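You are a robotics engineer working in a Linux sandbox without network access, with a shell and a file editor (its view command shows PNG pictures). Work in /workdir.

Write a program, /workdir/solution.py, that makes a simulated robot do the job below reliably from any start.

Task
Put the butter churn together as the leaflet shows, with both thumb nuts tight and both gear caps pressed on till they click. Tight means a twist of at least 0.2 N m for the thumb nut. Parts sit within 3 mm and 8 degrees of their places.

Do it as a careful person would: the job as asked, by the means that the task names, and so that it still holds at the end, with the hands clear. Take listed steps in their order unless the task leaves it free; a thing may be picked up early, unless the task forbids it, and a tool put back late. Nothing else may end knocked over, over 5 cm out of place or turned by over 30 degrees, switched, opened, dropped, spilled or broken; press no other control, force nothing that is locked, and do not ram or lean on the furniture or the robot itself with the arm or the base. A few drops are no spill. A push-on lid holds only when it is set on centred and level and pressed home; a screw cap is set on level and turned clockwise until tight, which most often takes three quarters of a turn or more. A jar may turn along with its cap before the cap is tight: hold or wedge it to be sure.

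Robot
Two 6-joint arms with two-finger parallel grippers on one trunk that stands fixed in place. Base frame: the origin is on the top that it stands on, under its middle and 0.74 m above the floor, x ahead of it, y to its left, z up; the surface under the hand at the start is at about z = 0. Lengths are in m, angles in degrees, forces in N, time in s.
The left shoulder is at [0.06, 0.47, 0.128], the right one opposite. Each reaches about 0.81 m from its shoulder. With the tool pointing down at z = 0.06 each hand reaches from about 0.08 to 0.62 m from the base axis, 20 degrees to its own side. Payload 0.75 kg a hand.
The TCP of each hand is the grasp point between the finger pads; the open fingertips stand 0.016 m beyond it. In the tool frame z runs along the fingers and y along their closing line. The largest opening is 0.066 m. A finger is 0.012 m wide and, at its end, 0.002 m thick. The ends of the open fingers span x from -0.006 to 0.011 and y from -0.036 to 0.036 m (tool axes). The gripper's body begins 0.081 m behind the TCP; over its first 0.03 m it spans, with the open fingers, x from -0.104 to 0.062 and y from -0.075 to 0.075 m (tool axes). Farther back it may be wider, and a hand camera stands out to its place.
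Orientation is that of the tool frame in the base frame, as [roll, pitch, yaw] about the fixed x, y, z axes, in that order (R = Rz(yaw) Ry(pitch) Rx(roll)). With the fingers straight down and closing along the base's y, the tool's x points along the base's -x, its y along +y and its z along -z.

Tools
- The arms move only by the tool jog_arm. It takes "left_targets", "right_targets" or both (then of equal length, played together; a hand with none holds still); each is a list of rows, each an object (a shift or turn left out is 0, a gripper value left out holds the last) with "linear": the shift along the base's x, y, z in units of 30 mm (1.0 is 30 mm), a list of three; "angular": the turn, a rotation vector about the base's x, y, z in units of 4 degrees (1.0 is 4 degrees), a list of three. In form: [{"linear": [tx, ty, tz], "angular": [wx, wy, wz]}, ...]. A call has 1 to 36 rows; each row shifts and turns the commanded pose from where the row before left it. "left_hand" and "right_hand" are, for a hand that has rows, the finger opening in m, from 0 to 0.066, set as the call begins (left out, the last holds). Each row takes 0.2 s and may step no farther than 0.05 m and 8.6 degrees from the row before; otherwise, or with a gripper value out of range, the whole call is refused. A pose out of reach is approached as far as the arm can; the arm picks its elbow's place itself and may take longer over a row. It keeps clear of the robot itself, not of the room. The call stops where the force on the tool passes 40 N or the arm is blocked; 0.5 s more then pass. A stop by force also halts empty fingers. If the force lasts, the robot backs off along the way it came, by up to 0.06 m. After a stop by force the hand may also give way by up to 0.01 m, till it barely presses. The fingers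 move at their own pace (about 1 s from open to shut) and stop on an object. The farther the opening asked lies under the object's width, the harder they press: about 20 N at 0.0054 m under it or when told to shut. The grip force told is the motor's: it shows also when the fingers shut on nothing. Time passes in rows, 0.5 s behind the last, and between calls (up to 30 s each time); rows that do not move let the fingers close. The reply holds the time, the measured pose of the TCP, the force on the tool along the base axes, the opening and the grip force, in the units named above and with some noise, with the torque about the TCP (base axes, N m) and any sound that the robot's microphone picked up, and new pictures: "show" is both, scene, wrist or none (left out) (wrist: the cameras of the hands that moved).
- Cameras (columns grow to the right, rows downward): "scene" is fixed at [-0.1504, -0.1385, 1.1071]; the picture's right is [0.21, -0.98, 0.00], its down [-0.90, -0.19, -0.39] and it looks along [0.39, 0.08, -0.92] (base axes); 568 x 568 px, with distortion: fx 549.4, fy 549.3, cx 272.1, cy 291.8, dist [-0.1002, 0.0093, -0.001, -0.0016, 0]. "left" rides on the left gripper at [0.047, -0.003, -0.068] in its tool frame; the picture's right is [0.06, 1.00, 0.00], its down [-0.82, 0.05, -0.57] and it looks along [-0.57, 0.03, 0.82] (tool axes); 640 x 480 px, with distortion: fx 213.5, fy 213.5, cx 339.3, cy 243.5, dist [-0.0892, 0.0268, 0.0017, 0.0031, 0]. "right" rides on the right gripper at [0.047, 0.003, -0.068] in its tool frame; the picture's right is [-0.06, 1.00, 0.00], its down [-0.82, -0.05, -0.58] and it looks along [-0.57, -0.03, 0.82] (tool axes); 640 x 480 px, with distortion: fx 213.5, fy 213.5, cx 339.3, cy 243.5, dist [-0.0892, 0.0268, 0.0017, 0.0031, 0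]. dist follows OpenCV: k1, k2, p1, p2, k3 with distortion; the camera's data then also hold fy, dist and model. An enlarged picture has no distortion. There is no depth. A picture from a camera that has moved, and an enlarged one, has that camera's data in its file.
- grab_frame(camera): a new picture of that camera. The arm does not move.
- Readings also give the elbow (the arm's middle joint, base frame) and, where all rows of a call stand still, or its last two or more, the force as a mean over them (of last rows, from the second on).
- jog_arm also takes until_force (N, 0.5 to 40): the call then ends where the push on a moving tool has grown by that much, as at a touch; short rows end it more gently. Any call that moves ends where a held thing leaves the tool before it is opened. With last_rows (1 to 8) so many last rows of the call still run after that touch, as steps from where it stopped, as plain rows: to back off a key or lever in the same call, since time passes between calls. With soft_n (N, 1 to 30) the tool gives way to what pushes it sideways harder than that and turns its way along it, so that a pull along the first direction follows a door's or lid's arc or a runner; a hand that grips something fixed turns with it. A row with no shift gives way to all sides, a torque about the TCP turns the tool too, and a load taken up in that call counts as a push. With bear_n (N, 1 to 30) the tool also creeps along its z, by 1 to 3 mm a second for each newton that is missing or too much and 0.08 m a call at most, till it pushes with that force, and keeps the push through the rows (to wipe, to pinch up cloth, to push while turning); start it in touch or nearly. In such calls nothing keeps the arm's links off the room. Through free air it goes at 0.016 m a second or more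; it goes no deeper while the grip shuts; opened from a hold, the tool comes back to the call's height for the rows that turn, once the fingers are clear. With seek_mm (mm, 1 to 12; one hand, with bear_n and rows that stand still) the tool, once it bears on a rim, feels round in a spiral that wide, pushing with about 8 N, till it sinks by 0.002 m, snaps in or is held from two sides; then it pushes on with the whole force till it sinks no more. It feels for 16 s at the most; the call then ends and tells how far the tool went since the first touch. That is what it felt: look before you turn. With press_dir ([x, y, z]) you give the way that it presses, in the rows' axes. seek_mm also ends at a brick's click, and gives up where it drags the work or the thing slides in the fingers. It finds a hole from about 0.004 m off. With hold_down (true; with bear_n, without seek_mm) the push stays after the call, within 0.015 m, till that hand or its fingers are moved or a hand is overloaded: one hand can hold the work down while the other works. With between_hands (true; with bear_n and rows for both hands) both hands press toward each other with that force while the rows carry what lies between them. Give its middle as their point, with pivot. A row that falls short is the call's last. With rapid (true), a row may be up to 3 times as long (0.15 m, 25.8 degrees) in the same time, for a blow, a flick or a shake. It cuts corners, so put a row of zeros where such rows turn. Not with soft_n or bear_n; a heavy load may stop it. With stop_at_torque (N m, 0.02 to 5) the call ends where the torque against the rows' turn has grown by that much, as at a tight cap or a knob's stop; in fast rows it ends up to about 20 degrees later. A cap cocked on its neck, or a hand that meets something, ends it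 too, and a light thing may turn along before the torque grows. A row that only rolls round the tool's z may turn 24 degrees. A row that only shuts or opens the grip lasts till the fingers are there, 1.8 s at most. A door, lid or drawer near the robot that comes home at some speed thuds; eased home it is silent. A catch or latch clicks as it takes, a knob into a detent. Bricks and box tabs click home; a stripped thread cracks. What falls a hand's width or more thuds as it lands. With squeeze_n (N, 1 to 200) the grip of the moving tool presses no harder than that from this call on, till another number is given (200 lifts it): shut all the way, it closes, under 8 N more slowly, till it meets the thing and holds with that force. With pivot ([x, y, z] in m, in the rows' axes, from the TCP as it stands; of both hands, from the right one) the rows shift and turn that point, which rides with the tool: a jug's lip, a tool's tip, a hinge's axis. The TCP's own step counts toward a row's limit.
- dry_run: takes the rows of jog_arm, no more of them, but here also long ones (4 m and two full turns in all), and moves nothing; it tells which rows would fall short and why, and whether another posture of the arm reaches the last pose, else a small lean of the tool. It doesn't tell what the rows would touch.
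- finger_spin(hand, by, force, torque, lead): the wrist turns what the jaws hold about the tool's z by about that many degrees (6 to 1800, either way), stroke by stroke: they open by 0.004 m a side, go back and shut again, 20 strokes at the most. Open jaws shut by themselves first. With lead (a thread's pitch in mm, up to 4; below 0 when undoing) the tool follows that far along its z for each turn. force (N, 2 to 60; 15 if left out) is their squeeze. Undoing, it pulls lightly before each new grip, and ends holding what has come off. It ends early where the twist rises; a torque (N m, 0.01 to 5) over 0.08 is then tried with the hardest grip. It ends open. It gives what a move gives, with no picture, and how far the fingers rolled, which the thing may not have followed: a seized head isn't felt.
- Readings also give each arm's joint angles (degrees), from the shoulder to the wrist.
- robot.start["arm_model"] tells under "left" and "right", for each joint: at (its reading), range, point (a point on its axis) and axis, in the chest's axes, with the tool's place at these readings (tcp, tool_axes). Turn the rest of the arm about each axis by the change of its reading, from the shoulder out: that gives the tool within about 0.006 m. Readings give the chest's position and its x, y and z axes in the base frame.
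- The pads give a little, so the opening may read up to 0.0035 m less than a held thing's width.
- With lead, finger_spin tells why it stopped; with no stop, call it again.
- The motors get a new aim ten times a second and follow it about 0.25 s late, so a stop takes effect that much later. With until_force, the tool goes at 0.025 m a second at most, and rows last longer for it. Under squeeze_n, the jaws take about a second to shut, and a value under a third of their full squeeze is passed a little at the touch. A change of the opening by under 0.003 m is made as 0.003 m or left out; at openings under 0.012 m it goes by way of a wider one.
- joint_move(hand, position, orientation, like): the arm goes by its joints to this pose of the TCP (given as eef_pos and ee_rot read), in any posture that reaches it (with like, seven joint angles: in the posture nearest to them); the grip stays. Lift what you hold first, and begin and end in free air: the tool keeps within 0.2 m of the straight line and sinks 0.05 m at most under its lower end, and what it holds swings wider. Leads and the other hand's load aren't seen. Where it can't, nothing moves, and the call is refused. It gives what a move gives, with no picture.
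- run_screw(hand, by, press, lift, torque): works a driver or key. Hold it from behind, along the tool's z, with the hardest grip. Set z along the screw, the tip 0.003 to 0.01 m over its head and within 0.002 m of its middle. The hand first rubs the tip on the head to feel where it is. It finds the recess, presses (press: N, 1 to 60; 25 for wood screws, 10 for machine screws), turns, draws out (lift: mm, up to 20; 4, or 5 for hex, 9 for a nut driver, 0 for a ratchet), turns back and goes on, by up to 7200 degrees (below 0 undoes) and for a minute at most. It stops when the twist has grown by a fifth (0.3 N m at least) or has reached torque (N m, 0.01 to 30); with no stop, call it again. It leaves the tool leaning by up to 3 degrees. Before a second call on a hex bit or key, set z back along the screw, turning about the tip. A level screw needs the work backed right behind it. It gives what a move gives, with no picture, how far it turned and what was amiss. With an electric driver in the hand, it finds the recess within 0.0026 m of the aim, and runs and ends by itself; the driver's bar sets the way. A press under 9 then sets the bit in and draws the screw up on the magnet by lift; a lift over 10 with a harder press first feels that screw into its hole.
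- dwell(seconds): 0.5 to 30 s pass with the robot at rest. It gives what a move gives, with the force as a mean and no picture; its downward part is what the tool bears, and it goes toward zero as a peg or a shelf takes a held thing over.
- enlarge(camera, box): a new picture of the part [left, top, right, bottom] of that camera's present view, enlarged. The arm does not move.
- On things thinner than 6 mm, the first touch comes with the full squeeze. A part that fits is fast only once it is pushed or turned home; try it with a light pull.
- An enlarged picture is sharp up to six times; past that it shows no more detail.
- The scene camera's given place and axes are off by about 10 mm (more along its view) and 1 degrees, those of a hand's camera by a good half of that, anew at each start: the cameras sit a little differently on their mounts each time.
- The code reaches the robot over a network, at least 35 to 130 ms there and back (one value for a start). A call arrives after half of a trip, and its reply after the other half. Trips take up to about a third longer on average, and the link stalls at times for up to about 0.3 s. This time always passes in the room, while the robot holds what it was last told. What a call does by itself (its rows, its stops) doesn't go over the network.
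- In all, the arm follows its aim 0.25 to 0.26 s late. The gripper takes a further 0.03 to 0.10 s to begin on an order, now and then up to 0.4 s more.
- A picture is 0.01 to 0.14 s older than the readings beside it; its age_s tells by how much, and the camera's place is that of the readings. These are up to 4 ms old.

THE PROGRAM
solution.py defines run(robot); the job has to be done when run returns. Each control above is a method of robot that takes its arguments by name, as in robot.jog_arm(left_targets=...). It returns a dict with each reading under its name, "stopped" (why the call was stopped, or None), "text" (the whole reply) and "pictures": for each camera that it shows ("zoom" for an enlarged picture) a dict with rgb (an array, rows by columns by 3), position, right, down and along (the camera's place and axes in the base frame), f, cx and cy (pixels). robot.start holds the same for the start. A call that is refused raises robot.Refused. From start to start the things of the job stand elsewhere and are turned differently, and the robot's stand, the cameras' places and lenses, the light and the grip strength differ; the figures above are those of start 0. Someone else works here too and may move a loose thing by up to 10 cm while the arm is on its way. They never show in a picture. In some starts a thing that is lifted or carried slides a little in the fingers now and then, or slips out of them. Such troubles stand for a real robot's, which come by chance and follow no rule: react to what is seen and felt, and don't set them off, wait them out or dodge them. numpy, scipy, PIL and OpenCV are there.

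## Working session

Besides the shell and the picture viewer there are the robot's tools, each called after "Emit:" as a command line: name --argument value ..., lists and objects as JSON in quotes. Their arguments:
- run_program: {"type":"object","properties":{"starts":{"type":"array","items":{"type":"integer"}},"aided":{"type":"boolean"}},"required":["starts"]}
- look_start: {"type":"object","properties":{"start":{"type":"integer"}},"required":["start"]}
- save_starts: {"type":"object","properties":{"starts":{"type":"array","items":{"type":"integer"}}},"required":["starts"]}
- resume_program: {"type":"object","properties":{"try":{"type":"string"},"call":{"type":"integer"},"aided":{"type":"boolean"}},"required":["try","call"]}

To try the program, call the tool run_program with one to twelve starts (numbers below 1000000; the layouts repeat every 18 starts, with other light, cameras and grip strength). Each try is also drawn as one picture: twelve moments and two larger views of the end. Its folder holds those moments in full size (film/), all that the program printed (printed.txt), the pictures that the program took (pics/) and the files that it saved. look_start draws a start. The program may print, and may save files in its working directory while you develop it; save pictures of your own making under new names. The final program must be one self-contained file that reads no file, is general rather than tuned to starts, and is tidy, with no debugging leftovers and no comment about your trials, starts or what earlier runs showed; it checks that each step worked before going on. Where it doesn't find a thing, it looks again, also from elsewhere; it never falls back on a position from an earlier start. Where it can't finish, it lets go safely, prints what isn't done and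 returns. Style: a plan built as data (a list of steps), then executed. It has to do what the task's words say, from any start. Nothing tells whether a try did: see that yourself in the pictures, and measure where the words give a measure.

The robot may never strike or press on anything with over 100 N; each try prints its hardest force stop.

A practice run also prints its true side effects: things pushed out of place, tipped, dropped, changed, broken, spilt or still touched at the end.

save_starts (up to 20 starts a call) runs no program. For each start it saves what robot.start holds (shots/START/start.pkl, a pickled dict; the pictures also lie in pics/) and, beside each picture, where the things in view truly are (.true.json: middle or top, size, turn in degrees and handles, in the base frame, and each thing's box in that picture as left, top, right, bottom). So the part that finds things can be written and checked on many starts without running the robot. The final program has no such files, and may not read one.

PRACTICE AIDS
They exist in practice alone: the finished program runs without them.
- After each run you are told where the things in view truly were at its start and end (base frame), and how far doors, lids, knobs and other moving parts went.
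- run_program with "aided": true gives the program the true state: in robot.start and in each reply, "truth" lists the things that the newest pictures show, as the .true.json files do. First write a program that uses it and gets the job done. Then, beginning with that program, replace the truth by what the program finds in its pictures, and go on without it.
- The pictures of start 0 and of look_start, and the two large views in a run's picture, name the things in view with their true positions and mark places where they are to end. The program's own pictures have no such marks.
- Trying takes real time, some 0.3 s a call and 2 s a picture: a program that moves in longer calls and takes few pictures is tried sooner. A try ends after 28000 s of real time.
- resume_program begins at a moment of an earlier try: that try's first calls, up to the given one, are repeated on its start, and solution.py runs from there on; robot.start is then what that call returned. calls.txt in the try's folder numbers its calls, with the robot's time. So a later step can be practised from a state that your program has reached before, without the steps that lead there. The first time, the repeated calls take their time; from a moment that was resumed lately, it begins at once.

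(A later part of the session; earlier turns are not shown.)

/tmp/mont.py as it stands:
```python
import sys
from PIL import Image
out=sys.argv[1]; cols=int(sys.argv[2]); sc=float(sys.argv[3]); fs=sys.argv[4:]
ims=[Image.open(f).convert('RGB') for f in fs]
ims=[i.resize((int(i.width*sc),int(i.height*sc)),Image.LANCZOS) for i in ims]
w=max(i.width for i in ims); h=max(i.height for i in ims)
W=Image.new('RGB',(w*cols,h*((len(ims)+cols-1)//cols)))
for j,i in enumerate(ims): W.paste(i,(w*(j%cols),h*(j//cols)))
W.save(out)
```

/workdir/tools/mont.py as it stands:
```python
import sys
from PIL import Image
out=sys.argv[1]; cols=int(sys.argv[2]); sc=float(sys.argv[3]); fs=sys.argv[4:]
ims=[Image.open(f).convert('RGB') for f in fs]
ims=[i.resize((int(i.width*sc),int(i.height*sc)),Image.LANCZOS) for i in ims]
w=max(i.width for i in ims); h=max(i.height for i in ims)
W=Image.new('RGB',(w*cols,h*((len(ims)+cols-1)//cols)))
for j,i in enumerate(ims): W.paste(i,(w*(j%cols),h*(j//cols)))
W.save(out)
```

```bash
cd /workdir && grep -v 'not done\|approach\|  sink .* True' runs/020_start0/log.txt | cut -c1-230 | sed 's/TRUE.*\[h/[h/' | head -120
```

```text
[3 8s]   fingers left 0.91
[18 23s]   fingers right 0.91
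[33 41s]   calib 0.87 [array([ 0.3, -0.4,  0. , -1.1, -1.1, -1.6]), array([-0.1,  0.2, -0.5, -0.3, -0.3,  2.3])] 2s
[33 41s]   fit find_stand stand s=0.43 n=1998 d= [-118.4 -104.9   -0.5    0.1    0.1   -9.1] at [273.7   0.7  -0.5] yaw -81 tilt 0.1
[33 41s]   things stand [274.   1.  72.] | lid [ 375. -268.   34.] | wheel [ 130. -210.   29.] | r cap [409. 141.   9.] | r cap [399. 430.  11.] | pacer [153. 175.   7.] | shing [153. 252.  11.] | b nut [ 236. -183.   20.] |  gear
[33 41s] STEP 0 stand the shaft in the jar's bearing
[33 41s]   WAY shaft [367. 369.  82.] left cost 5.9 jaws 24 pick az -15 slant 1 slack 45 | end az -96 slant 0 slack 16 at [274.   1.  26.] 0.5s
[39 72s]   loose shaft s=0.62 n=532 d= [-0.1  0.5 -0.1  0.1 -0.  89. ] mid [366.6 369.2  82.3] yaw 89 tilt 1  [haft:0.61 haft:0.62 haft:0.61] 0.8s
[39 72s]   WAY shaft [367. 369.  82.] left cost 5.8 jaws 24 pick az -17 slant 1 slack 45 | end az -96 slant 0 slack 16 at [274.   1.  26.] 0.4s
[55 88s]   load shaft s=0.58 n=205 d= [ 0.4  0.4 -0.3 -0.3 -0.2  1.7] mid [366.5 370.   82.2] yaw -1 tilt 1 open 7.0 grip 20.3 [haft:0.58] 0.1s
[58 95s]   fit find_stand stand s=0.43 n=349 d= [-1.3  0.3  0.3 -0.   0.   6.2] at [273.9   2.1   0.3] yaw -81 tilt 0.1
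[60 97s]   load shaft s=0.66 n=201 d= [ 4.8 -1.6  1.4 -0.8 -2.1 -2.2] mid [276.4   2.9 140. ] yaw -83 tilt 2 open 7.0 grip 19.9 [haft:0.66] 0.1s
[64 101s]   fit churn stand s=0.47 n=451 d= [ 1.3  1.  -0.2  0.   0.   0. ] at [275.    1.    0.1] yaw -81 tilt 0.0
[66 103s]   load shaft s=0.71 n=203 d= [ 1.   0.3 -1.2  0.1 -1.2  1.1] mid [273.6  -1.3 124.8] yaw -82 tilt 2 open 7.0 grip 19.8 [haft:0.71] 0.1s
[83 117s]   sink -1.5 False in 10: off [-0.4 -0.2  0.5] F [ 0.7 -3.4  8.4] rot [-0.2 -0.1  0.1] open 7.0 behind 6.2
[91 125s]   fit churn stand s=0.47 n=1028 d= [-0.5 -0.2 -0.2  0.1 -0.1 -0.1] at [274.8   1.5  -0.1] yaw -81 tilt 0.1
[91 125s]   fit fitted shaft s=0.48 n=522 d= [-0.5  0.3  1.1  0.4 -0.3 -1.6] at [274.9   2.1  26.9] yaw -82 tilt 0.5
[91 125s]   INSPECT shaft height 1.1 miss [0.2 0.6 1.1] TRUE [270.   3.  91.] foot 26 yaw -171 tilt 0 TRUE [270.   2.  72.] foot 0 yaw -81 tilt 0
[91 125s] CHECKPOINT 0 call 91
[91 125s] ## done: stand the shaft in the jar's bearing
[91 125s] STEP 1 slide a paddle onto the shaft
[91 125s]   WAY paddle [247. 193.  25.] left cost 10.5 jaws 40 pick az -5 slant 0 slack 43 | end az -37 slant 0 slack 20 at [275.   2.  65.] 0.2s
[96 134s]   loose paddle s=0.69 n=291 d= [ 0.1  1.4 -1.4  0.2 -0.8 -0.1] mid [246.4 194.1  23.2] yaw 40 tilt 1  TRUE [243. 194.  23.] foot 12 yaw -140 tilt 0 [ddle:0.69 ddle:0.69 ddle:0.69] 1.0s
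[96 134s]   WAY paddle [246. 194.  23.] left cost 10.5 jaws 40 pick az -5 slant 1 slack 43 | end az -37 slant 0 slack 20 at [275.   2.  65.] 0.2s
[107 145s]   load paddle s=0.73 n=114 d= [-1.1  1.2  0.4 -0.5 -0.8 -0. ] mid [245.5 194.5  23.5] yaw 40 tilt 2 open 24.0 grip 19.8 TRUE [242. 194.  23.] foot 12 yaw -140 tilt 0 [ddle:0.73] 0.1s
[110 153s]   load paddle s=0.72 n=115 d= [-0.3 -0.  -0.  -0.1  0.5 -0.2] mid [281.9  -1.4 197.8] yaw -82 tilt 4 open 23.9 grip 20.0 TRUE [278.  -1. 197.] foot 182 yaw 98 tilt 4 [ddle:0.72] 0.1s
[114 158s]   fit churn churn s=0.46 n=583 d= [-0.  -0.3 -0.1  0.1 -0.   0.3] at [274.5   1.4  -0.2] yaw -81 tilt 0.1
[114 158s]   fit fitted shaft s=0.48 n=305 d= [-0.1  0.  -0.1  0.2 -0.   0. ] at [274.7   2.1  26.8] yaw -82 tilt 0.1
[116 160s]   load paddle s=0.73 n=115 d= [ 0.  0. -0.  0. -0.  0.] mid [279.7   3.8 196.5] yaw -82 tilt 1 open 23.9 grip 20.0 TRUE [276.   5. 196.] foot 184 yaw 98 tilt 1 [ddle:0.73] 0.1s
[189 221s]   fit churn churn s=0.52 n=1113 d= [ 0.6  0.2 -0.   0.2 -0.1 -0. ] at [274.8   0.9  -0.2] yaw -81 tilt 0.2
[189 221s]   fit fitted paddle s=0.46 n=284 d= [ 0.7  0.4 -0.4  0.4 -0.7  2.3] at [274.9   1.   50.4] yaw -80 tilt 0.8
[189 221s]   INSPECT paddle height -0.4 miss [ 0.5 -0.6 -0.4] TRUE [270.   2.  61.] foot 50 yaw 101 tilt 0 TRUE [270.   2.  72.] foot 0 yaw -81 tilt 0
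[189 221s] CHECKPOINT 1 call 189
[189 221s] ## done: slide a paddle onto the shaft
[189 221s] STEP 2 slide the spacer onto the shaft
[189 221s]   WAY spacer [153. 175.   7.] left cost 10.0 jaws 40 pick az -1 slant 3 slack 39 | end az -67 slant 0 slack 20 at [274.   2.  73.] 1.2s
[194 234s]   loose spacer s=0.70 n=243 d= [-0.8  0.5  0.3 -2.5  1.2 -0.5] mid [152.1 175.7   7.1] yaw -2 tilt 1  TRUE [148. 175.   7.] foot 0 yaw 23 tilt 0 [acer:0.70 acer:0.70 acer:0.70] 0.4s
[194 234s]   WAY spacer [152. 176.   7.] left cost 9.5 jaws 40 pick az -15 slant 1 slack 37 | end az -67 slant 0 slack 20 at [274.   2.  73.] 1.1s
[204 244s]   load spacer s=0.55 n=106 d= [-0.7  0.3  0.4  0.3 -0.   0. ] mid [151.8 175.5   7.4] yaw 0 tilt 1 open 22.2 grip 20.2 TRUE [148. 175.   7.] foot 0 yaw 22 tilt 0 [acer:0.55] 0.1s
[207 250s]   load spacer s=0.52 n=105 d= [-0.   0.  -0.3  0.2  0.1  0. ] mid [276.4  -5.6 191.4] yaw -52 tilt 2 open 22.2 grip 20.4 TRUE [273.  -5. 190.] foot 183 yaw -30 tilt 2 [acer:0.52] 0.1s
[211 254s]   fit churn churn s=0.43 n=683 d= [-0.9 -0.7 -0.   0.2 -0.1  0.1] at [274.    1.7  -0.2] yaw -81 tilt 0.2
[211 254s]   fit fitted shaft s=0.53 n=351 d= [ 0.3  0.3  0.2  0.2 -0.2  0.4] at [274.4   2.2  26.9] yaw -82 tilt 0.5
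[213 256s]   load spacer s=0.56 n=105 d= [-0.  -0.   0.1 -0.2 -0.1 -0. ] mid [274.9   1.8 191.9] yaw -52 tilt 0 open 22.2 grip 19.7 TRUE [272.   2. 191.] foot 184 yaw -29 tilt 0 [acer:0.56] 0.1s
[254 290s]   fit churn churn s=0.41 n=1026 d= [ 0.5  0.5 -0.3  0.3 -0.1  0. ] at [274.6   1.3  -0.5] yaw -81 tilt 0.3
[254 290s]   fit fitted spacer s=0.69 n=217 d= [ 1.7  0.3 -0.   0.2 -0.3 -0.1] at [274.9   0.9  72.5] yaw -52 tilt 0.4
[254 290s]   INSPECT spacer height -0.0 miss [ 1.3 -1.2 -0. ] TRUE [271.   2.  79.] foot 72 yaw -28 tilt 0 TRUE [270.   2.  72.] foot 0 yaw -81 tilt 0
[254 290s] CHECKPOINT 2 call 254
[254 290s] ## done: slide the spacer onto the shaft
[254 290s] STEP 3 slide the other paddle onto the shaft
[256 290s]   WAY paddle [233. 348.  23.] left cost 7.5 jaws 40 pick az -46 slant 8 slack 29 | end az -37 slant 10 slack 25 at [274.   2.  87.] 0.1s
[261 299s]   loose paddle s=0.80 n=233 d= [-0.4  0.3  0.2 -2.7 -0.2  0.3] mid [232.2 348.3  23.5] yaw -0 tilt 1  TRUE [228. 348.  23.] foot 12 yaw -90 tilt 0 [ddle:0.80 ddle:0.80 ddle:0.80] 0.7s
[265 299s]   WAY paddle [232. 348.  23.] left cost 7.6 jaws 40 pick az -45 slant 10 slack 27 | end az -37 slant 10 slack 25 at [274.   2.  87.] 0.1s
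[275 311s] ## setback (slide the other paddle onto the shaft): the paddle is not in the fingers
[307 349s]   calib 0.87 [array([ 0.3, -0.2, -0.2, -1.1, -1. , -1.7]), array([-0.2,  0.4, -0.6, -0.2, -0.4,  2.1])] 2s
[307 349s]   fit find_stand churn s=0.42 n=1740 d= [ 80.8 -78.7  -0.7  -0.1   0.1  -0.6] at [274.8   0.6  -1.1] yaw -81 tilt 0.3
[307 349s]   things stand [274.   0.  71.] | pacer [275.   0.  79.] | shaft [275.   1.  91.] | addle [275.   1.  61.] | lid [ 376. -267.   34.] | wheel [ 130. -210.   29.] | r cap [400. 431.   9.] | r cap [410. 141.   8.] | shing 
[307 349s] STEP 3 slide the other paddle onto the shaft
[307 349s]   WAY paddle [266. 278.  24.] left cost 8.1 jaws 40 pick az 46 slant 2 slack 42 | end az -37 slant 0 slack 19 at [274.   1.  86.] 0.1s
[313 377s]   loose paddle s=0.74 n=264 d= [ 0.2 -0.1 -0.3 -0.1 -2.2 -0.3] mid [266.2 278.   23.3] yaw 1 tilt 0  TRUE [262. 279.  23.] foot 12 yaw -89 tilt 0 [ddle:0.74 ddle:0.74 ddle:0.74] 0.7s
[313 377s]   WAY paddle [266. 278.  23.] left cost 8.1 jaws 40 pick az 46 slant 0 slack 40 | end az -37 slant 0 slack 19 at [274.   1.  86.] 0.1s
[325 389s]   load paddle s=0.70 n=113 d= [-0.5  0.3  0.2  0.6 -0.5 -0.1] mid [266.1 278.8  23.7] yaw 1 tilt 1 open 23.2 grip 19.9 TRUE [262. 280.  23.] foot 12 yaw -89 tilt 0 [ddle:0.70] 0.1s
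[328 394s]   load paddle s=0.61 n=113 d= [-0.1 -0.  -0.2 -0.2  0.1 -0.2] mid [279.8  -1.8 193.9] yaw -82 tilt 2 open 23.2 grip 20.3 TRUE [276.  -1. 194.] foot 180 yaw -172 tilt 3 [ddle:0.61] 0.1s
[332 398s]   fit churn churn s=0.49 n=438 d= [-0.6 -0.4 -0.7  0.2 -0.   0.8] at [274.3   1.1  -1.8] yaw -80 tilt 0.2
[332 398s]   fit fitted shaft s=0.60 n=184 d= [-0.   0.3  0.3  0.   0.1  0.4] at [275.    1.6  25.6] yaw -81 tilt 0.5
[334 400s]   load paddle s=0.63 n=113 d= [-0.1 -0.  -0.1 -0.2  0.2 -0.2] mid [270.8   3.6 198.1] yaw -82 tilt 0 open 23.2 grip 20.0 TRUE [267.   4. 198.] foot 186 yaw -172 tilt 1 [ddle:0.63] 0.1s
[384 442s]   fit churn churn s=0.40 n=1023 d= [-0.4  0.6  0.8  0.1 -0.  -0.6] at [274.8   1.6  -1. ] yaw -81 tilt 0.1
[384 442s]   fit fitted paddle s=0.46 n=277 d= [ 0.5  0.1 -0.6  0.8 -0.5 -0.6] at [274.8   1.8  85.9] yaw -82 tilt 0.9
[384 442s]   INSPECT paddle height -0.6 miss [ 0.2 -0.4 -0.6] TRUE [270.   2.  97.] foot 86 yaw -172 tilt 0 TRUE [270.   2.  72.] foot 0 yaw -81 tilt 0
[384 442s] CHECKPOINT 3 call 384
[384 442s] ## done: slide the other paddle onto the shaft
[384 442s] STEP 4 set the lid onto the posts
[384 442s]   WAY lid [ 376. -267.   34.] right cost 7.2 jaws 38 pick az 150 slant 1 slack 42 | end az 159 slant 0 slack 20 at [274.   2. 119.] 0.1s
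[390 458s]   loose lid s=0.54 n=728 d= [-0.5  1.8 -1.3 -0.6 -0.8 -0.4] mid [ 377.6 -266.6   32.2] yaw -90 tilt 1  TRUE [ 373. -265.   31.] foot 12 yaw -90 tilt 0 [lid:0.54 lid:0.54 lid:0.54 lid:0.54 lid:0.54] 3.5s
[390 458s]   WAY lid [ 378. -267.   32.] right cost 7.1 jaws 38 pick az 150 slant 1 slack 44 | end az 159 slant 0 slack 20 at [274.   2. 119.] 0.1s
[405 474s]   load lid s=0.57 n=186 d= [-0.9  0.4  0.2  0.2 -0.8 -0.4] mid [ 378.3 -265.2   32.3] yaw -91 tilt 1 open 21.0 grip 20.1 TRUE [ 373. -264.   31.] foot 12 yaw -91 tilt 0 [lid:0.57] 0.1s
[408 480s]   load lid s=0.62 n=184 d= [ 0.1 -0.   0.   0.6  0.6 -0.2] mid [281.1   7.8 183.8] yaw -81 tilt 1 open 21.0 grip 19.6 TRUE [276.  10. 182.] foot 161 yaw -81 tilt 1 [lid:0.62] 0.1s
[414 484s]   fit churn churn s=0.35 n=155 d= [ 0.8  0.7  0.4  0.  -0.  -0.3] at [275.6   0.9  -0.6] yaw -81 tilt 0.0
[416 488s]   load lid s=0.61 n=186 d= [-0.1 -0.1 -0.2 -0.4  0.  -0. ] mid [275.4   2.  184.1] yaw -81 tilt 0 open 21.0 grip 20.5 TRUE [270.   4. 182.] foot 162 yaw -81 tilt 0 [lid:0.61] 0.1s
[434 503s]   sink -1.5 False in 14: off [-0.5 -1.2  2.6] F [1.9 3.1 7.9] rot [ 1.7 -0.9  0.1] open 21.1 behind 10.1
[436 503s]   load lid s=0.60 n=185 d= [-0.3 -0.6 -1.4 -2.1 -0.4  0.6] mid [275.4  -0.7 149.8] yaw -81 tilt 1 open 21.1 grip 20.3 TRUE [270.   1. 147.] foot 126 yaw -80 tilt 1 [lid:0.60] 0.1s
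[444 510s]   sink -1.5 False in 3: off [-0.1  0.7  2.2] F [ 0.2 -0.3  9.1] rot [ 0.2 -0.1  0.1] open 21.0 behind 4.0
[446 511s]   load lid s=0.56 n=194 d= [-0.7 -0.9 -1.7 -2.4  1.1  0.6] mid [275.4  -0.2 142.4] yaw -81 tilt 2 open 21.0 grip 19.8 TRUE [270.   2. 140.] foot 117 yaw -81 tilt 2 [lid:0.56] 0.1s
[464 526s]   sink -1.5 False in 5: off [-1.1  0.4  2.2] F [-3.3 -4.3 10.4] rot [ 1.3 -0.2  0.2] open 21.2 behind 9.2
[466 526s]   load lid s=0.57 n=192 d= [ 0.3 -0.2 -0.3 -0.7 -1.3  0.3] mid [276.4   0.7 145.6] yaw -81 tilt 1 open 21.2 grip 20.2 TRUE [271.   3. 143.] foot 124 yaw -81 tilt 0 [lid:0.57] 0.1s
[475 534s]   sink -1.5 False in 4: off [ 0.5 -0.3  2. ] F [-1.7 -4.7 11. ] rot [ 0.9 -0.5  0.1] open 21.2 behind 9.1
[483 542s]   fit churn churn s=0.56 n=549 d= [ 0.1 -0.6 -0.3  0.   0.   0.3] at [275.1   0.7  -0.9] yaw -81 tilt 0.0
[483 542s]   fit fitted lid s=0.59 n=638 d= [-0.4  0.7  2.  -0.2  0.4  0.2] at [275.7   1.2 121.1] yaw -81 tilt 0.5
[483 542s]   INSPECT lid height 2.0 miss [0.7 0.5 2. ] TRUE [271.   4. 137.] foot 118 yaw -81 tilt 0 TRUE [270.   2.  72.] foot 0 yaw -81 tilt 0
[483 542s] CHECKPOINT 4 call 483
[483 542s] ## done: set the lid onto the posts
[483 542s] STEP 5 set a thumb nut onto the left post
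[483 542s]   WAY thumb nut [ 236. -182.   21.] right cost 12.8 jaws 42 pick az -36 slant 19 slack 43 | end az 84 slant 20 slack 18 at [263.  78. 126.] 1.1s
[488 556s]   loose thumb nut s=0.72 n=198 d= [ 0.6  0.8 -1.1 -3.6  1.   1.9] mid [ 237.  -180.8   19.7] yaw 11 tilt 0  TRUE [ 232. -181.   19.] foot 12 yaw -153 tilt 0 [ nut:0.72  nut:0.72  nut:0.72 gear:0.18 gear:0.18 hing:0.32 h
[488 556s]   WAY thumb nut [ 237. -181.   20.] right cost 12.4 jaws 42 pick az 56 slant 20 slack 14 | end az 84 slant 20 slack 18 at [263.  78. 126.] 1.0s
[500 572s]   load thumb nut s=0.71 n=87 d= [-0.7  1.9  0.3  0.6  0.1 10.8] mid [ 234.2 -178.6   19.5] yaw 7 tilt 0 open 25.1 grip 20.1 TRUE [ 229. -178.   19.] foot 12 yaw -157 tilt 0 [ nut:0.71] 0.1s
[503 577s]   load thumb nut s=0.65 n=86 d= [-0.  -0.1 -0.  -0.1  0.  -0. ] mid [269.5  84.6 179.6] yaw 24 tilt 1 open 25.1 grip 20.3 TRUE [264.  87. 179.] foot 171 yaw -126 tilt 0 [ nut:0.65] 0.1s
[507 582s]   fit churn churn s=0.43 n=318 d= [ 0.1  0.6 -0.5  0.  -0.   0.8] at [275.6   0.7  -1.4] yaw -80 tilt 0.0
[509 584s]   load thumb nut s=0.67 n=87 d= [-0.  -0.1  0.  -0.1 -0.  -0.1] mid [261.4  76.3 177.5] yaw 25 tilt 0 open 25.1 grip 19.9 TRUE [256.  78. 177.] foot 169 yaw -125 tilt 1 [ nut:0.67] 0.1s
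[521 594s]   sink -1.5 False in 8: off [-0.5  0.3  8.2] F [ 0.4 -1.1  9.6] rot [ 0.6 -0.3  0.1] open 25.1 behind 9.2
[529 600s]   fit churn churn s=0.50 n=510 d= [-0.4 -1.2  0.6 -0.   0.1 -0.8] at [274.4   0.9  -0.8] yaw -81 tilt 0.1
[529 600s]   fit fitted thumb nut s=0.72 n=194 d= [-0.6 -0.8  7.2  0.5 -0.5  0.6] at [262.1  76.8 133.3] yaw 25 tilt 0.7
[529 600s]   INSPECT thumb nut height 7.2 miss [-0.2 -0.9  7.2] TRUE [256.  79. 139.] foot 132 yaw -125 tilt 0 TRUE [269.   2.  72.] foot 0 yaw -81 tilt 0
[529 600s] CHECKPOINT 5 call 529
[529 600s] ## done: set a thumb nut onto the left post
[529 600s] STEP 6 tighten the left thumb nut
[536 619s]   fit churn churn s=0.44 n=921 d= [-1.5 -1.4 -0.4  0.1 -0.3 -0.2] at [272.9   2.2  -1.2] yaw -81 tilt 0.3
[536 619s]   fit fitted thumb nut s=0.72 n=194 d= [-0.4 -0.5  7.3  0.  -0.4 -0. ] at [260.4  79.3 132.5] yaw 25 tilt 0.4
[536 619s]   INSPECT thumb nut height 7.3 miss [-0.2 -0.6  7.3] TRUE [256.  79. 139.] foot 132 yaw -125 tilt 0 TRUE [269.   2.  72.] foot 0 yaw -81 tilt 0
[548 632s]   fit pinch_nut thumb nut s=0.70 n=98 d= [-0.7 -1.6 -0.1  0.  -0.1  0.2] at [260.5  77.5 132.4] yaw 25 tilt 0.1
[556 639s]   settle in 8: off [-0.6 -0.2  2.8] F [-0.8  2.2 -1.3] rot [-0.4  0.   0.2] open 38.0
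[562 653s]   stroke 0.01 friction 0.02 spin 172 F [-1.4  3.8  8.2] open 25.0 20.3 [-0.0, 0.02, 0.03, 0.03] TRUE [256.  79. 138.] foot 131 yaw -89 tilt 0
[565 658s]   fit pinch_nut thumb nut s=0.69 n=97 d= [ 0.1  0.3 -1.1  0.1 -0.1 -8.9] at [260.4  77.9 131.2] yaw 16 tilt 0.2
[568 661s]   settle in 3: off [ 0.2 -0.3  0.5] F [ 1.2 -2.7  0.6] rot [-0.3 -0.2  0.2] open 38.0
[574 674s]   stroke 0.00 friction 0.04 spin 172 F [-1.   3.4  0.3] open 25.0 19.4 [0.06, 0.02, 0.03, 0.06] TRUE [259.  85. 137.] foot 130 yaw -52 tilt 0
[577 679s]   fit pinch_nut thumb nut s=0.70 n=98 d= [ 4.   4.1 -1.  -0.  -0.1  6.8] at [263.1  82.9 130.2] yaw 23 tilt 0.3
[579 681s]   settle in 2: off [-0.3 -0.7  0.5] F [ 2.2 -3.5 -0.4] rot [0.1 0.  0.3] open 38.0
[585 695s]   stroke 0.02 friction 0.02 spin 171 F [ 2.5 -3.7  0.8] open 25.0 19.9 [0.01, 0.04, 0.05, 0.03] TRUE [258.  86. 136.] foot 129 yaw -17 tilt 0
[588 700s]   fit pinch_nut thumb nut s=0.69 n=98 d= [-0.6  1.3 -1.  -0.1 -0.1 -9.8] at [262.   83.9 129.2] yaw 13 tilt 0.4
[590 701s]   settle in 2: off [-0.3  0.4  0.1] F [ 0.7 -2.6 -0.3] rot [0.1 0.  0.5] open 38.0
[596 715s]   stroke 0.03 friction 0.04 spin 171 F [-1.6  5.4  3.1] open 25.1 20.0 [0.07, 0.01, 0.08, 0.06] TRUE [258.  89. 135.] foot 128 yaw 20 tilt 0
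```

```bash
cd /workdir && grep -v 'not done\|approach\|  sink .* True\|CHECK\|settle' runs/020_start0/log.txt | awk -F'[][ ]' '$2>596' | cut -c1-200 | sed 's/TRUE.*\[h/[h/; s/thumb nut/nut/g' | head -110
```

```text
[599 720s]   fit pinch_nut nut s=0.68 n=98 d= [ 0.7  3.8 -0.8  0.  -0.  -8. ] at [261.9  87.7 128.5] yaw 5 tilt 0.5
[608 736s]   stroke 0.00 friction 0.04 spin 172 F [-0.7 -2.  -0.4] open 25.0 19.8 [0.05, 0.03, 0.05, 0.03] TRUE [257.  91. 135.] foot 128 yaw 55 tilt 0
[611 741s]   fit pinch_nut nut s=0.65 n=98 d= [-0.9  1.9 -0.9 -0.1 -0.   4.8] at [260.9  89.6 127.6] yaw 10 tilt 0.5
[620 757s]   stroke 0.00 friction 0.03 spin 171 F [ 1.  -2.4  1.4] open 25.0 20.0 [0.03, 0.02, 0.0, 0.05] TRUE [255.  92. 134.] foot 127 yaw 91 tilt 0
[623 762s]   fit pinch_nut nut s=0.68 n=97 d= [-1.6  1.3 -0.6  0.1 -0.1 -9.1] at [259.   90.6 127. ] yaw 1 tilt 0.6
[629 774s]   >> jog_arm stopped in row 25 (left hand): the torque grew by the amount asked; the commanded pose is now the measured one stopped in row 25 (left hand): the torque grew by the amount aske
[637 784s]   stroke 0.01 friction 0.03 spin 105 F [ 1.6  0.3 -0.3] open 25.1 19.8 [0.04, 0.02, -0.08, 0.21, 0.24, 0.25, 0.19, 0.17, -0.0, 0.09] TRUE [253.  93. 133.] foot 126 yaw -146 tilt 0
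[640 788s]   fit pinch_nut nut s=0.64 n=98 d= [-2.2  1.2 -0.9 -0.   0.1  3.1] at [256.8  91.8 126. ] yaw 4 tilt 0.4
[646 795s]   >> jog_arm stopped in row 2 (left hand): the torque grew by the amount asked; the commanded pose is now the measured one stopped in row 2 (left hand): the torque grew by the amount asked;
[656 807s]   stroke 0.07 friction 0.03 spin -122 F [-0.7 -3.6 -0.7] open 23.4 21.1 [0.02, 0.05, -0.07, 0.22, 0.22, 0.05, 0.1, 0.13, 0.21, 0.23, 0.07, 0.15] TRUE [253.  96. 133.] foot 126 yaw -150 tilt
[659 809s]   fit pinch_nut nut s=0.63 n=98 d= [ 0.3  2.4  0.2 -0.1 -0.  11.2] at [257.   94.2 126.2] yaw 15 tilt 0.5
[669 820s]   >> jog_arm stopped in row 2 (left hand): the torque grew by the amount asked; the commanded pose is now the measured one stopped in row 2 (left hand): the torque grew by the amount asked;
[677 829s]   stroke 0.14 friction 0.04 spin -132 F [-0.4 -2.7  0.3] open 24.8 20.0 [0.02, 0.06, -0.07, 0.25, 0.27, 0.27, 0.23, 0.1, 0.15, 0.2] TRUE [253.  97. 133.] foot 126 yaw -152 tilt 0
[680 832s]   fit pinch_nut nut s=0.62 n=98 d= [ 0.4  0.5 -0.2 -0.1 -0.1 -1.8] at [257.2  94.8 126. ] yaw 13 tilt 0.5
[685 838s]   >> jog_arm stopped in row 3 (left hand): the torque grew by the amount asked; the commanded pose is now the measured one stopped in row 3 (left hand): the torque grew by the amount asked;
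[693 847s]   stroke 0.16 friction 0.04 spin -131 F [-1.2 -3.2 -0.2] open 24.2 20.2 [0.03, 0.04, -0.07, 0.25, 0.23, 0.22, 0.14, 0.15, 0.16, 0.22] TRUE [253.  98. 133.] foot 126 yaw -153 tilt 0
[696 850s]   fit pinch_nut nut s=0.64 n=98 d= [ 0.   1.2  0.3  0.1 -0.  -1.5] at [257.   96.  126.2] yaw 12 tilt 0.6
[701 856s]   >> jog_arm stopped in row 3 (left hand): the torque grew by the amount asked; the commanded pose is now the measured one stopped in row 3 (left hand): the torque grew by the amount asked;
[712 869s]   stroke 0.18 friction 0.02 spin -117 F [-2.5 -2.8  0.6] open 23.4 20.0 [0.04, 0.0, -0.07, 0.18, 0.15, -0.01, 0.1, 0.13, 0.22, 0.18, 0.15, 0.21, 0.19] TRUE [253.  98. 133.] foot 126 yaw -15
[715 871s]   fit pinch_nut nut s=0.62 n=98 d= [ 0.1  0.3 -0.3  0.  -0.  -1.3] at [257.   96.3 126. ] yaw 10 tilt 0.6
[719 877s]   >> jog_arm stopped in row 3 (left hand): the torque grew by the amount asked; the commanded pose is now the measured one stopped in row 3 (left hand): the torque grew by the amount asked;
[727 886s]   stroke 0.14 friction 0.04 spin -129 F [-1.  -3.4 -0.2] open 24.6 19.7 [0.03, 0.05, -0.1, 0.33, 0.27, 0.26, 0.23, 0.1, 0.16, 0.19] TRUE [253.  98. 133.] foot 126 yaw -156 tilt 0
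[730 888s]   fit pinch_nut nut s=0.64 n=98 d= [ 0.3  0.4  0.2  0.  -0.  -1.1] at [257.2  96.8 126.2] yaw 9 tilt 0.6
[734 894s]   >> jog_arm stopped in row 3 (left hand): the torque grew by the amount asked; the commanded pose is now the measured one stopped in row 3 (left hand): the torque grew by the amount asked;
[742 904s]   stroke 0.13 friction 0.04 spin -128 F [ 0.  -3.4 -0.4] open 24.5 20.1 [0.04, 0.04, -0.09, 0.23, 0.23, 0.27, 0.02, 0.06, 0.13, 0.21] TRUE [253.  99. 133.] foot 126 yaw -157 tilt 0
[745 906s]   fit pinch_nut nut s=0.65 n=98 d= [-0.   0.5  0.1  0.  -0.  -0.9] at [257.1  97.2 126.3] yaw 8 tilt 0.7
[749 911s]   >> jog_arm stopped in row 3 (left hand): the torque grew by the amount asked; the commanded pose is now the measured one stopped in row 3 (left hand): the torque grew by the amount asked;
[757 921s]   stroke 0.08 friction 0.06 spin -127 F [ 1.  -3.   0.1] open 24.6 19.8 [0.04, 0.08, -0.12, 0.28, 0.24, 0.24, 0.21, 0.08, 0.11, 0.17] TRUE [253.  99. 133.] foot 126 yaw -157 tilt 0
[760 923s]   fit pinch_nut nut s=0.65 n=98 d= [ 0.1  0.1 -0.1 -0.  -0.  -0.9] at [257.2  97.3 126.2] yaw 8 tilt 0.7
[764 928s]   >> jog_arm stopped in row 3 (left hand): the torque grew by the amount asked; the commanded pose is now the measured one stopped in row 3 (left hand): the torque grew by the amount asked;
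[767 932s]   stroke 0.31 friction 0.03 spin -146 F [0.2 0.3 0.6] open 25.6 20.0 [0.03, 0.02, -0.13, 0.37, 0.31] TRUE [253.  99. 133.] foot 126 yaw -158 tilt 0
[774 938s]   fit churn churn s=0.49 n=802 d= [-0.7 -1.4 -0.7  0.1 -0.1 -0.8] at [268.1  20.7  -1.9] yaw -82 tilt 0.1
[774 938s]   fit fitted nut s=0.65 n=187 d= [-0.1 -0.4  1.1  0.2 -0.9  0.2] at [257.   97.6 125.8] yaw 7 tilt 0.9
[774 938s]   INSPECT nut height 1.1 miss [-0.1 -0.5  1.1] TRUE [253.  99. 133.] foot 126 yaw -158 tilt 0 TRUE [263.  22.  72.] foot 0 yaw -83 tilt 0
[774 938s] ## done: tighten the left nut
[774 938s] STEP 7 set the other nut onto the right post
[817 938s]   WAY nut [ 111. -346.    6.] right cost 13.3 jaws 42 pick az 66 slant 10 slack 24 | end az 68 slant 10 slack 19 at [279. -56. 125.] 1.2s
[824 956s]   loose nut s=0.68 n=196 d= [-0.2  2.1  1.2  1.2  2.4 16.8] mid [ 110.5 -343.7    7.4] yaw 23 tilt 0  TRUE [ 107. -344.    7.] foot 0 yaw 23 tilt 0 [ nut:0.67  nut:0.67  nut:0.68 gear
[844 956s]   WAY nut [ 110. -344.    7.] right cost 11.0 jaws 42 pick az 68 slant 0 slack 18 | end az 68 slant 0 slack 26 at [279. -56. 125.] 1.0s
[850 967s]   sink -0.2 False in 2: off [-0.3  0.5 16.8] F [-0.2  0.   0.9] rot [-0.1 -0.1  0.2] open 43.0 behind 9.7
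[850 967s] ## setback (set the other nut onto the right post): the fingers met something beside the nut
[852 969s] STEP 7 set the other nut onto the right post
[916 969s]   WAY nut [ 110. -344.    7.] right cost 13.9 jaws 42 pick az 38 slant 20 slack 29 | end az -37 slant 20 slack 28 at [279. -56. 125.] 1.4s
[922 983s]   loose nut s=0.70 n=194 d= [ 0.3  0.3  0.3  0.3 -0.  30. ] mid [ 110.8 -343.5    7.7] yaw 23 tilt 0  TRUE [ 107. -344.    7.] foot 0 yaw 23 tilt 0 [ nut:0.70  nut:0.70  nut:0.70 gear
[995 983s]   WAY nut [ 111. -344.    8.] right cost 14.8 jaws 42 pick az 98 slant 20 slack 29 | end az -37 slant 20 slack 28 at [279. -56. 125.] 1.4s
[1005 1003s]   load nut s=0.77 n=113 d= [-1.   0.5  1.1  0.9  0.1  1.9] mid [ 108.5 -344.1    8.2] yaw -6 tilt 1 open 25.2 grip 20.0 TRUE [ 105. -345.    7.] foot 0 yaw 25 tilt 0 [ nut:0.77] 0.1
[1008 1012s]   load nut s=0.86 n=113 d= [ 0.   0.1  0.   0.1 -0.1 -0. ] mid [279.3 -55.6 171.7] yaw 173 tilt 2 open 25.1 grip 19.8 TRUE [273. -55. 170.] foot 163 yaw -157 tilt 2 [ nut:0.86] 0.1s
[1012 1015s]   fit churn churn s=0.41 n=538 d= [-0.2 -1.4  0.6 -0.1 -0.  -0.2] at [266.7  20.7  -1.3] yaw -82 tilt 0.1
[1014 1018s]   load nut s=0.84 n=114 d= [ 0.1  0.1 -0.   0.4 -0.4  0. ] mid [279.  -58.  178.3] yaw 174 tilt 1 open 25.1 grip 20.2 TRUE [273. -57. 177.] foot 170 yaw -156 tilt 1 [ nut:0.84] 0.1s
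[1028 1029s]   sink -1.5 False in 7: off [0.4 0.3 8.3] F [-0.6 -4.4 10. ] rot [ 0.3 -0.1 -0.4] open 25.1 behind 4.7
[1036 1036s]   fit churn churn s=0.46 n=665 d= [ 0.3  1.2  1.9 -0.1 -0.  -0.9] at [267.9  20.6   0.6] yaw -83 tilt 0.1
[1036 1036s]   fit fitted nut s=0.72 n=194 d= [-0.6  0.5  6.3  0.5  0.1  1.1] at [278.  -57.3 133.5] yaw 173 tilt 0.5
[1036 1036s]   INSPECT nut height 6.3 miss [ 0.5 -0.6  6.3] TRUE [272. -56. 139.] foot 132 yaw -157 tilt 0 TRUE [263.  22.  72.] foot 0 yaw -83 tilt 0
[1036 1036s] ## done: set the other nut onto the right post
[1036 1036s] STEP 8 tighten the right nut
[1046 1051s]   fit pinch_nut nut s=0.73 n=98 d= [-0.3 -0.6 -0.3 -0.1 -0.1  0. ] at [278.3 -56.7 133.1] yaw 173 tilt 0.1
[1060 1071s]   stroke 0.02 friction 0.02 spin 171 F [ 1.2 -0.4  6.9] open 26.2 20.2 [0.01, -0.0, 0.04, 0.05] TRUE [272. -56. 138.] foot 131 yaw -127 tilt 0
[1063 1076s]   fit pinch_nut nut s=0.74 n=97 d= [ 0.3  0.9 -0.9  0.  -0.1 -0.1] at [277.9 -57.6 132.3] yaw 173 tilt 0.2
[1072 1093s]   stroke 0.03 friction 0.02 spin 171 F [ 1.5  0.4 -0.6] open 25.1 19.8 [0.03, 0.01, 0.09, 0.02] TRUE [270. -58. 137.] foot 130 yaw -108 tilt 0
[1075 1098s]   fit pinch_nut nut s=0.72 n=97 d= [ 1.7  1.2 -1.1 -0.  -0.   4.3] at [276.  -58.5 131.2] yaw 177 tilt 0.2
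[1083 1114s]   stroke 0.01 friction 0.04 spin 171 F [-2.2 -1.2 -0.8] open 25.0 19.6 [0.04, 0.04, 0.04, 0.07] TRUE [268. -60. 136.] foot 129 yaw -76 tilt 0
[1086 1118s]   fit pinch_nut nut s=0.71 n=98 d= [ 1.9  3.1 -0.6 -0.1 -0.1  1.7] at [274.  -61.5 130.6] yaw 179 tilt 0.3
[1096 1136s]   stroke 0.03 friction 0.03 spin 172 F [-1.  -2.7  0.1] open 25.0 19.5 [0.04, 0.02, 0.05, 0.07] TRUE [266. -63. 135.] foot 128 yaw -40 tilt 0
[1099 1141s]   fit pinch_nut nut s=0.73 n=98 d= [ 2.1  2.8 -1.3  0.1  0.   6.2] at [271.8 -64.3 129.2] yaw -175 tilt 0.3
[1107 1156s]   stroke 0.06 friction 0.02 spin 172 F [-1.7 -3.  -0.4] open 25.0 19.6 [0.01, 0.02, 0.1, 0.06] TRUE [264. -68. 134.] foot 127 yaw -4 tilt 0
[1110 1161s]   fit pinch_nut nut s=0.73 n=98 d= [ 2.1  4.3 -0.7 -0.1  0.   6.1] at [270.  -68.7 128.5] yaw -169 tilt 0.3
[1119 1178s]   stroke 0.01 friction 0.05 spin 171 F [-1.9 -2.5  0. ] open 25.1 20.0 [0.03, 0.07, 0.07, 0.06] TRUE [264. -72. 134.] foot 127 yaw 32 tilt 0
[1122 1183s]   fit pinch_nut nut s=0.71 n=97 d= [ 1.1  4.2 -0.5  0.  -0.   6.2] at [269.8 -73.  127.9] yaw -163 tilt 0.3
[1127 1193s]   >> jog_arm stopped in row 23 (right hand): the torque grew by the amount asked; the commanded pose is now the measured one stopped in row 23 (right hand): the torque grew by the amount 
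[1130 1197s]   stroke 0.30 friction 0.04 spin 59 F [ 0.5 -1.4  0.3] open 25.2 20.1 [0.03, 0.05, -0.12, 0.33, 0.35] TRUE [260. -76. 133.] foot 126 yaw -178 tilt 0
[1133 1201s]   fit pinch_nut nut s=0.68 n=97 d= [ 4.7  2.5 -0.6  0.  -0.1 -0.8] at [266.1 -76.8 127.3] yaw -164 tilt 0.3
[1152 1221s]   stroke 0.05 friction 0.06 spin -132 F [1.4 1.6 1.9] open 24.8 19.7 [0.06, 0.06, 0.02, 0.2, 0.27, 0.25, 0.27, 0.25, 0.13, 0.09] TRUE [260. -76. 133.] foot 126 yaw 179 tilt 0
[1155 1224s]   fit pinch_nut nut s=0.70 n=97 d= [ 0.4  0.3  0.  -0.1  0.1 -2. ] at [265.7 -77.3 127.3] yaw -166 tilt 0.3
[1162 1231s]   >> jog_arm stopped in row 3 (right hand): the torque grew by the amount asked; the commanded pose is now the measured one stopped in row 3 (right hand): the torque grew by the amount as
[1170 1241s]   stroke 0.04 friction 0.05 spin -126 F [2.9 1.7 1. ] open 25.2 20.0 [0.02, 0.08, -0.16, 0.22, 0.29, 0.25, 0.27, 0.23, 0.07, 0.12] TRUE [259. -77. 133.] foot 126 yaw 174 tilt 0
[1173 1243s]   fit pinch_nut nut s=0.72 n=98 d= [ 0.5  0.4 -0.4 -0.   0.   9.7] at [265.3 -77.8 126.9] yaw -156 tilt 0.3
[1185 1255s]   >> jog_arm stopped in row 4 (right hand): the torque grew by the amount asked; the commanded pose is now the measured one stopped in row 4 (right hand): the torque grew by the amount as
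[1193 1265s]   stroke 0.06 friction 0.05 spin -119 F [-0.3  1.2  0.7] open 25.6 20.0 [0.04, 0.06, -0.03, 0.26, 0.25, 0.21, 0.15, 0.14, 0.12, 0.1] TRUE [259. -77. 133.] foot 126 yaw 173 tilt 0
[1196 1267s]   fit pinch_nut nut s=0.72 n=99 d= [ 0.1  0.   0.1  0.1 -0.  -0.9] at [265.3 -77.8 127. ] yaw -157 tilt 0.3
[1202 1274s]   >> jog_arm stopped in row 3 (right hand): the torque grew by the amount asked; the commanded pose is now the measured one stopped in row 3 (right hand): the torque grew by the amount as
[1210 1284s]   stroke 0.12 friction 0.04 spin -118 F [2.5 1.3 1.7] open 24.4 20.2 [0.02, 0.06, -0.1, 0.25, 0.23, 0.23, 0.05, 0.09, 0.12, 0.2] TRUE [259. -77. 133.] foot 126 yaw 172 tilt 0
[1213 1286s]   fit pinch_nut nut s=0.73 n=98 d= [-0.1 -0.   0.   0.1  0.  -0.9] at [265.3 -77.8 127.1] yaw -158 tilt 0.2
[1217 1292s]   >> jog_arm stopped in row 3 (right hand): the torque grew by the amount asked; the commanded pose is now the measured one stopped in row 3 (right hand): the torque grew by the amount as
[1225 1301s]   stroke 0.13 friction 0.05 spin -118 F [3.4 1.1 0.1] open 24.8 19.9 [0.05, 0.04, -0.12, 0.33, 0.25, 0.27, 0.23, 0.11, 0.15, 0.2] TRUE [259. -77. 133.] foot 126 yaw 171 tilt 0
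[1228 1304s]   fit pinch_nut nut s=0.71 n=98 d= [ 0.6  0.   0.1 -0.   0.  -1.3] at [264.8 -78.1 127.1] yaw -159 tilt 0.2
[1240 1316s]   >> jog_arm stopped in row 3 (right hand): the torque grew by the amount asked; the commanded pose is now the measured one stopped in row 3 (right hand): the torque grew by the amount as
[1248 1326s]   stroke 0.13 friction 0.04 spin -116 F [3.1 1.6 0.7] open 24.8 20.3 [0.07, 0.02, -0.01, 0.29, 0.27, 0.24, 0.24, 0.14, 0.12, 0.22] TRUE [258. -77. 133.] foot 126 yaw 170 tilt 0
[1251 1328s]   fit pinch_nut nut s=0.71 n=98 d= [ 0.5  0.  -0.   0.   0.  -1.4] at [264.3 -78.3 127.1] yaw -161 tilt 0.1
[1257 1339s]   >> jog_arm stopped in row 10 (right hand): the held thing left the tool; the commanded pose is now the measured one stopped in row 10 (right hand): the held thing left the tool; the com
[1265 1348s]   stroke -0.03 friction 0.05 spin -43 F [0.6 1.9 0.1] open 0.0 15.7 [0.04, 0.06, -0.05, 0.08, 0.02, 0.04, 0.03, 0.06, 0.05, -0.02] TRUE [257. -77. 133.] foot 126 yaw 169 tilt 0
[1268 1352s]   fit pinch_nut nut s=0.21 n=44 d= [ 3.8  0.3  0.6 -0.  -0.  -1.2] at [260.8 -79.8 127.7] yaw -162 tilt 0.2
[1268 1352s] ## setback (tighten the right nut): the nut is not to be seen between the fingers
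[1270 1355s] STEP 8 tighten the right nut
[1273 1361s] ## setback (tighten the right nut): -9223372036854775808 is not a number from 0 to 640
[1273 1361s] STEP 8 tighten the right nut
[1276 1364s] ## setback (tighten the right nut): -9223372036854775808 is not a number from 0 to 640
```

```bash
cd /workdir && python3 tools/mont.py /tmp/m.png 3 0.66 runs/020_start1/dbg/*_58_find*.jpg runs/020_start2/dbg/*_58_find*.jpg runs/020_start2/dbg/*_140_find*.jpg $(for s in 0 4 12; do ls runs/020_start$s/dbg/*find_stand*.jpg | sed -n 4p; done)
```

```text
(no output)
```

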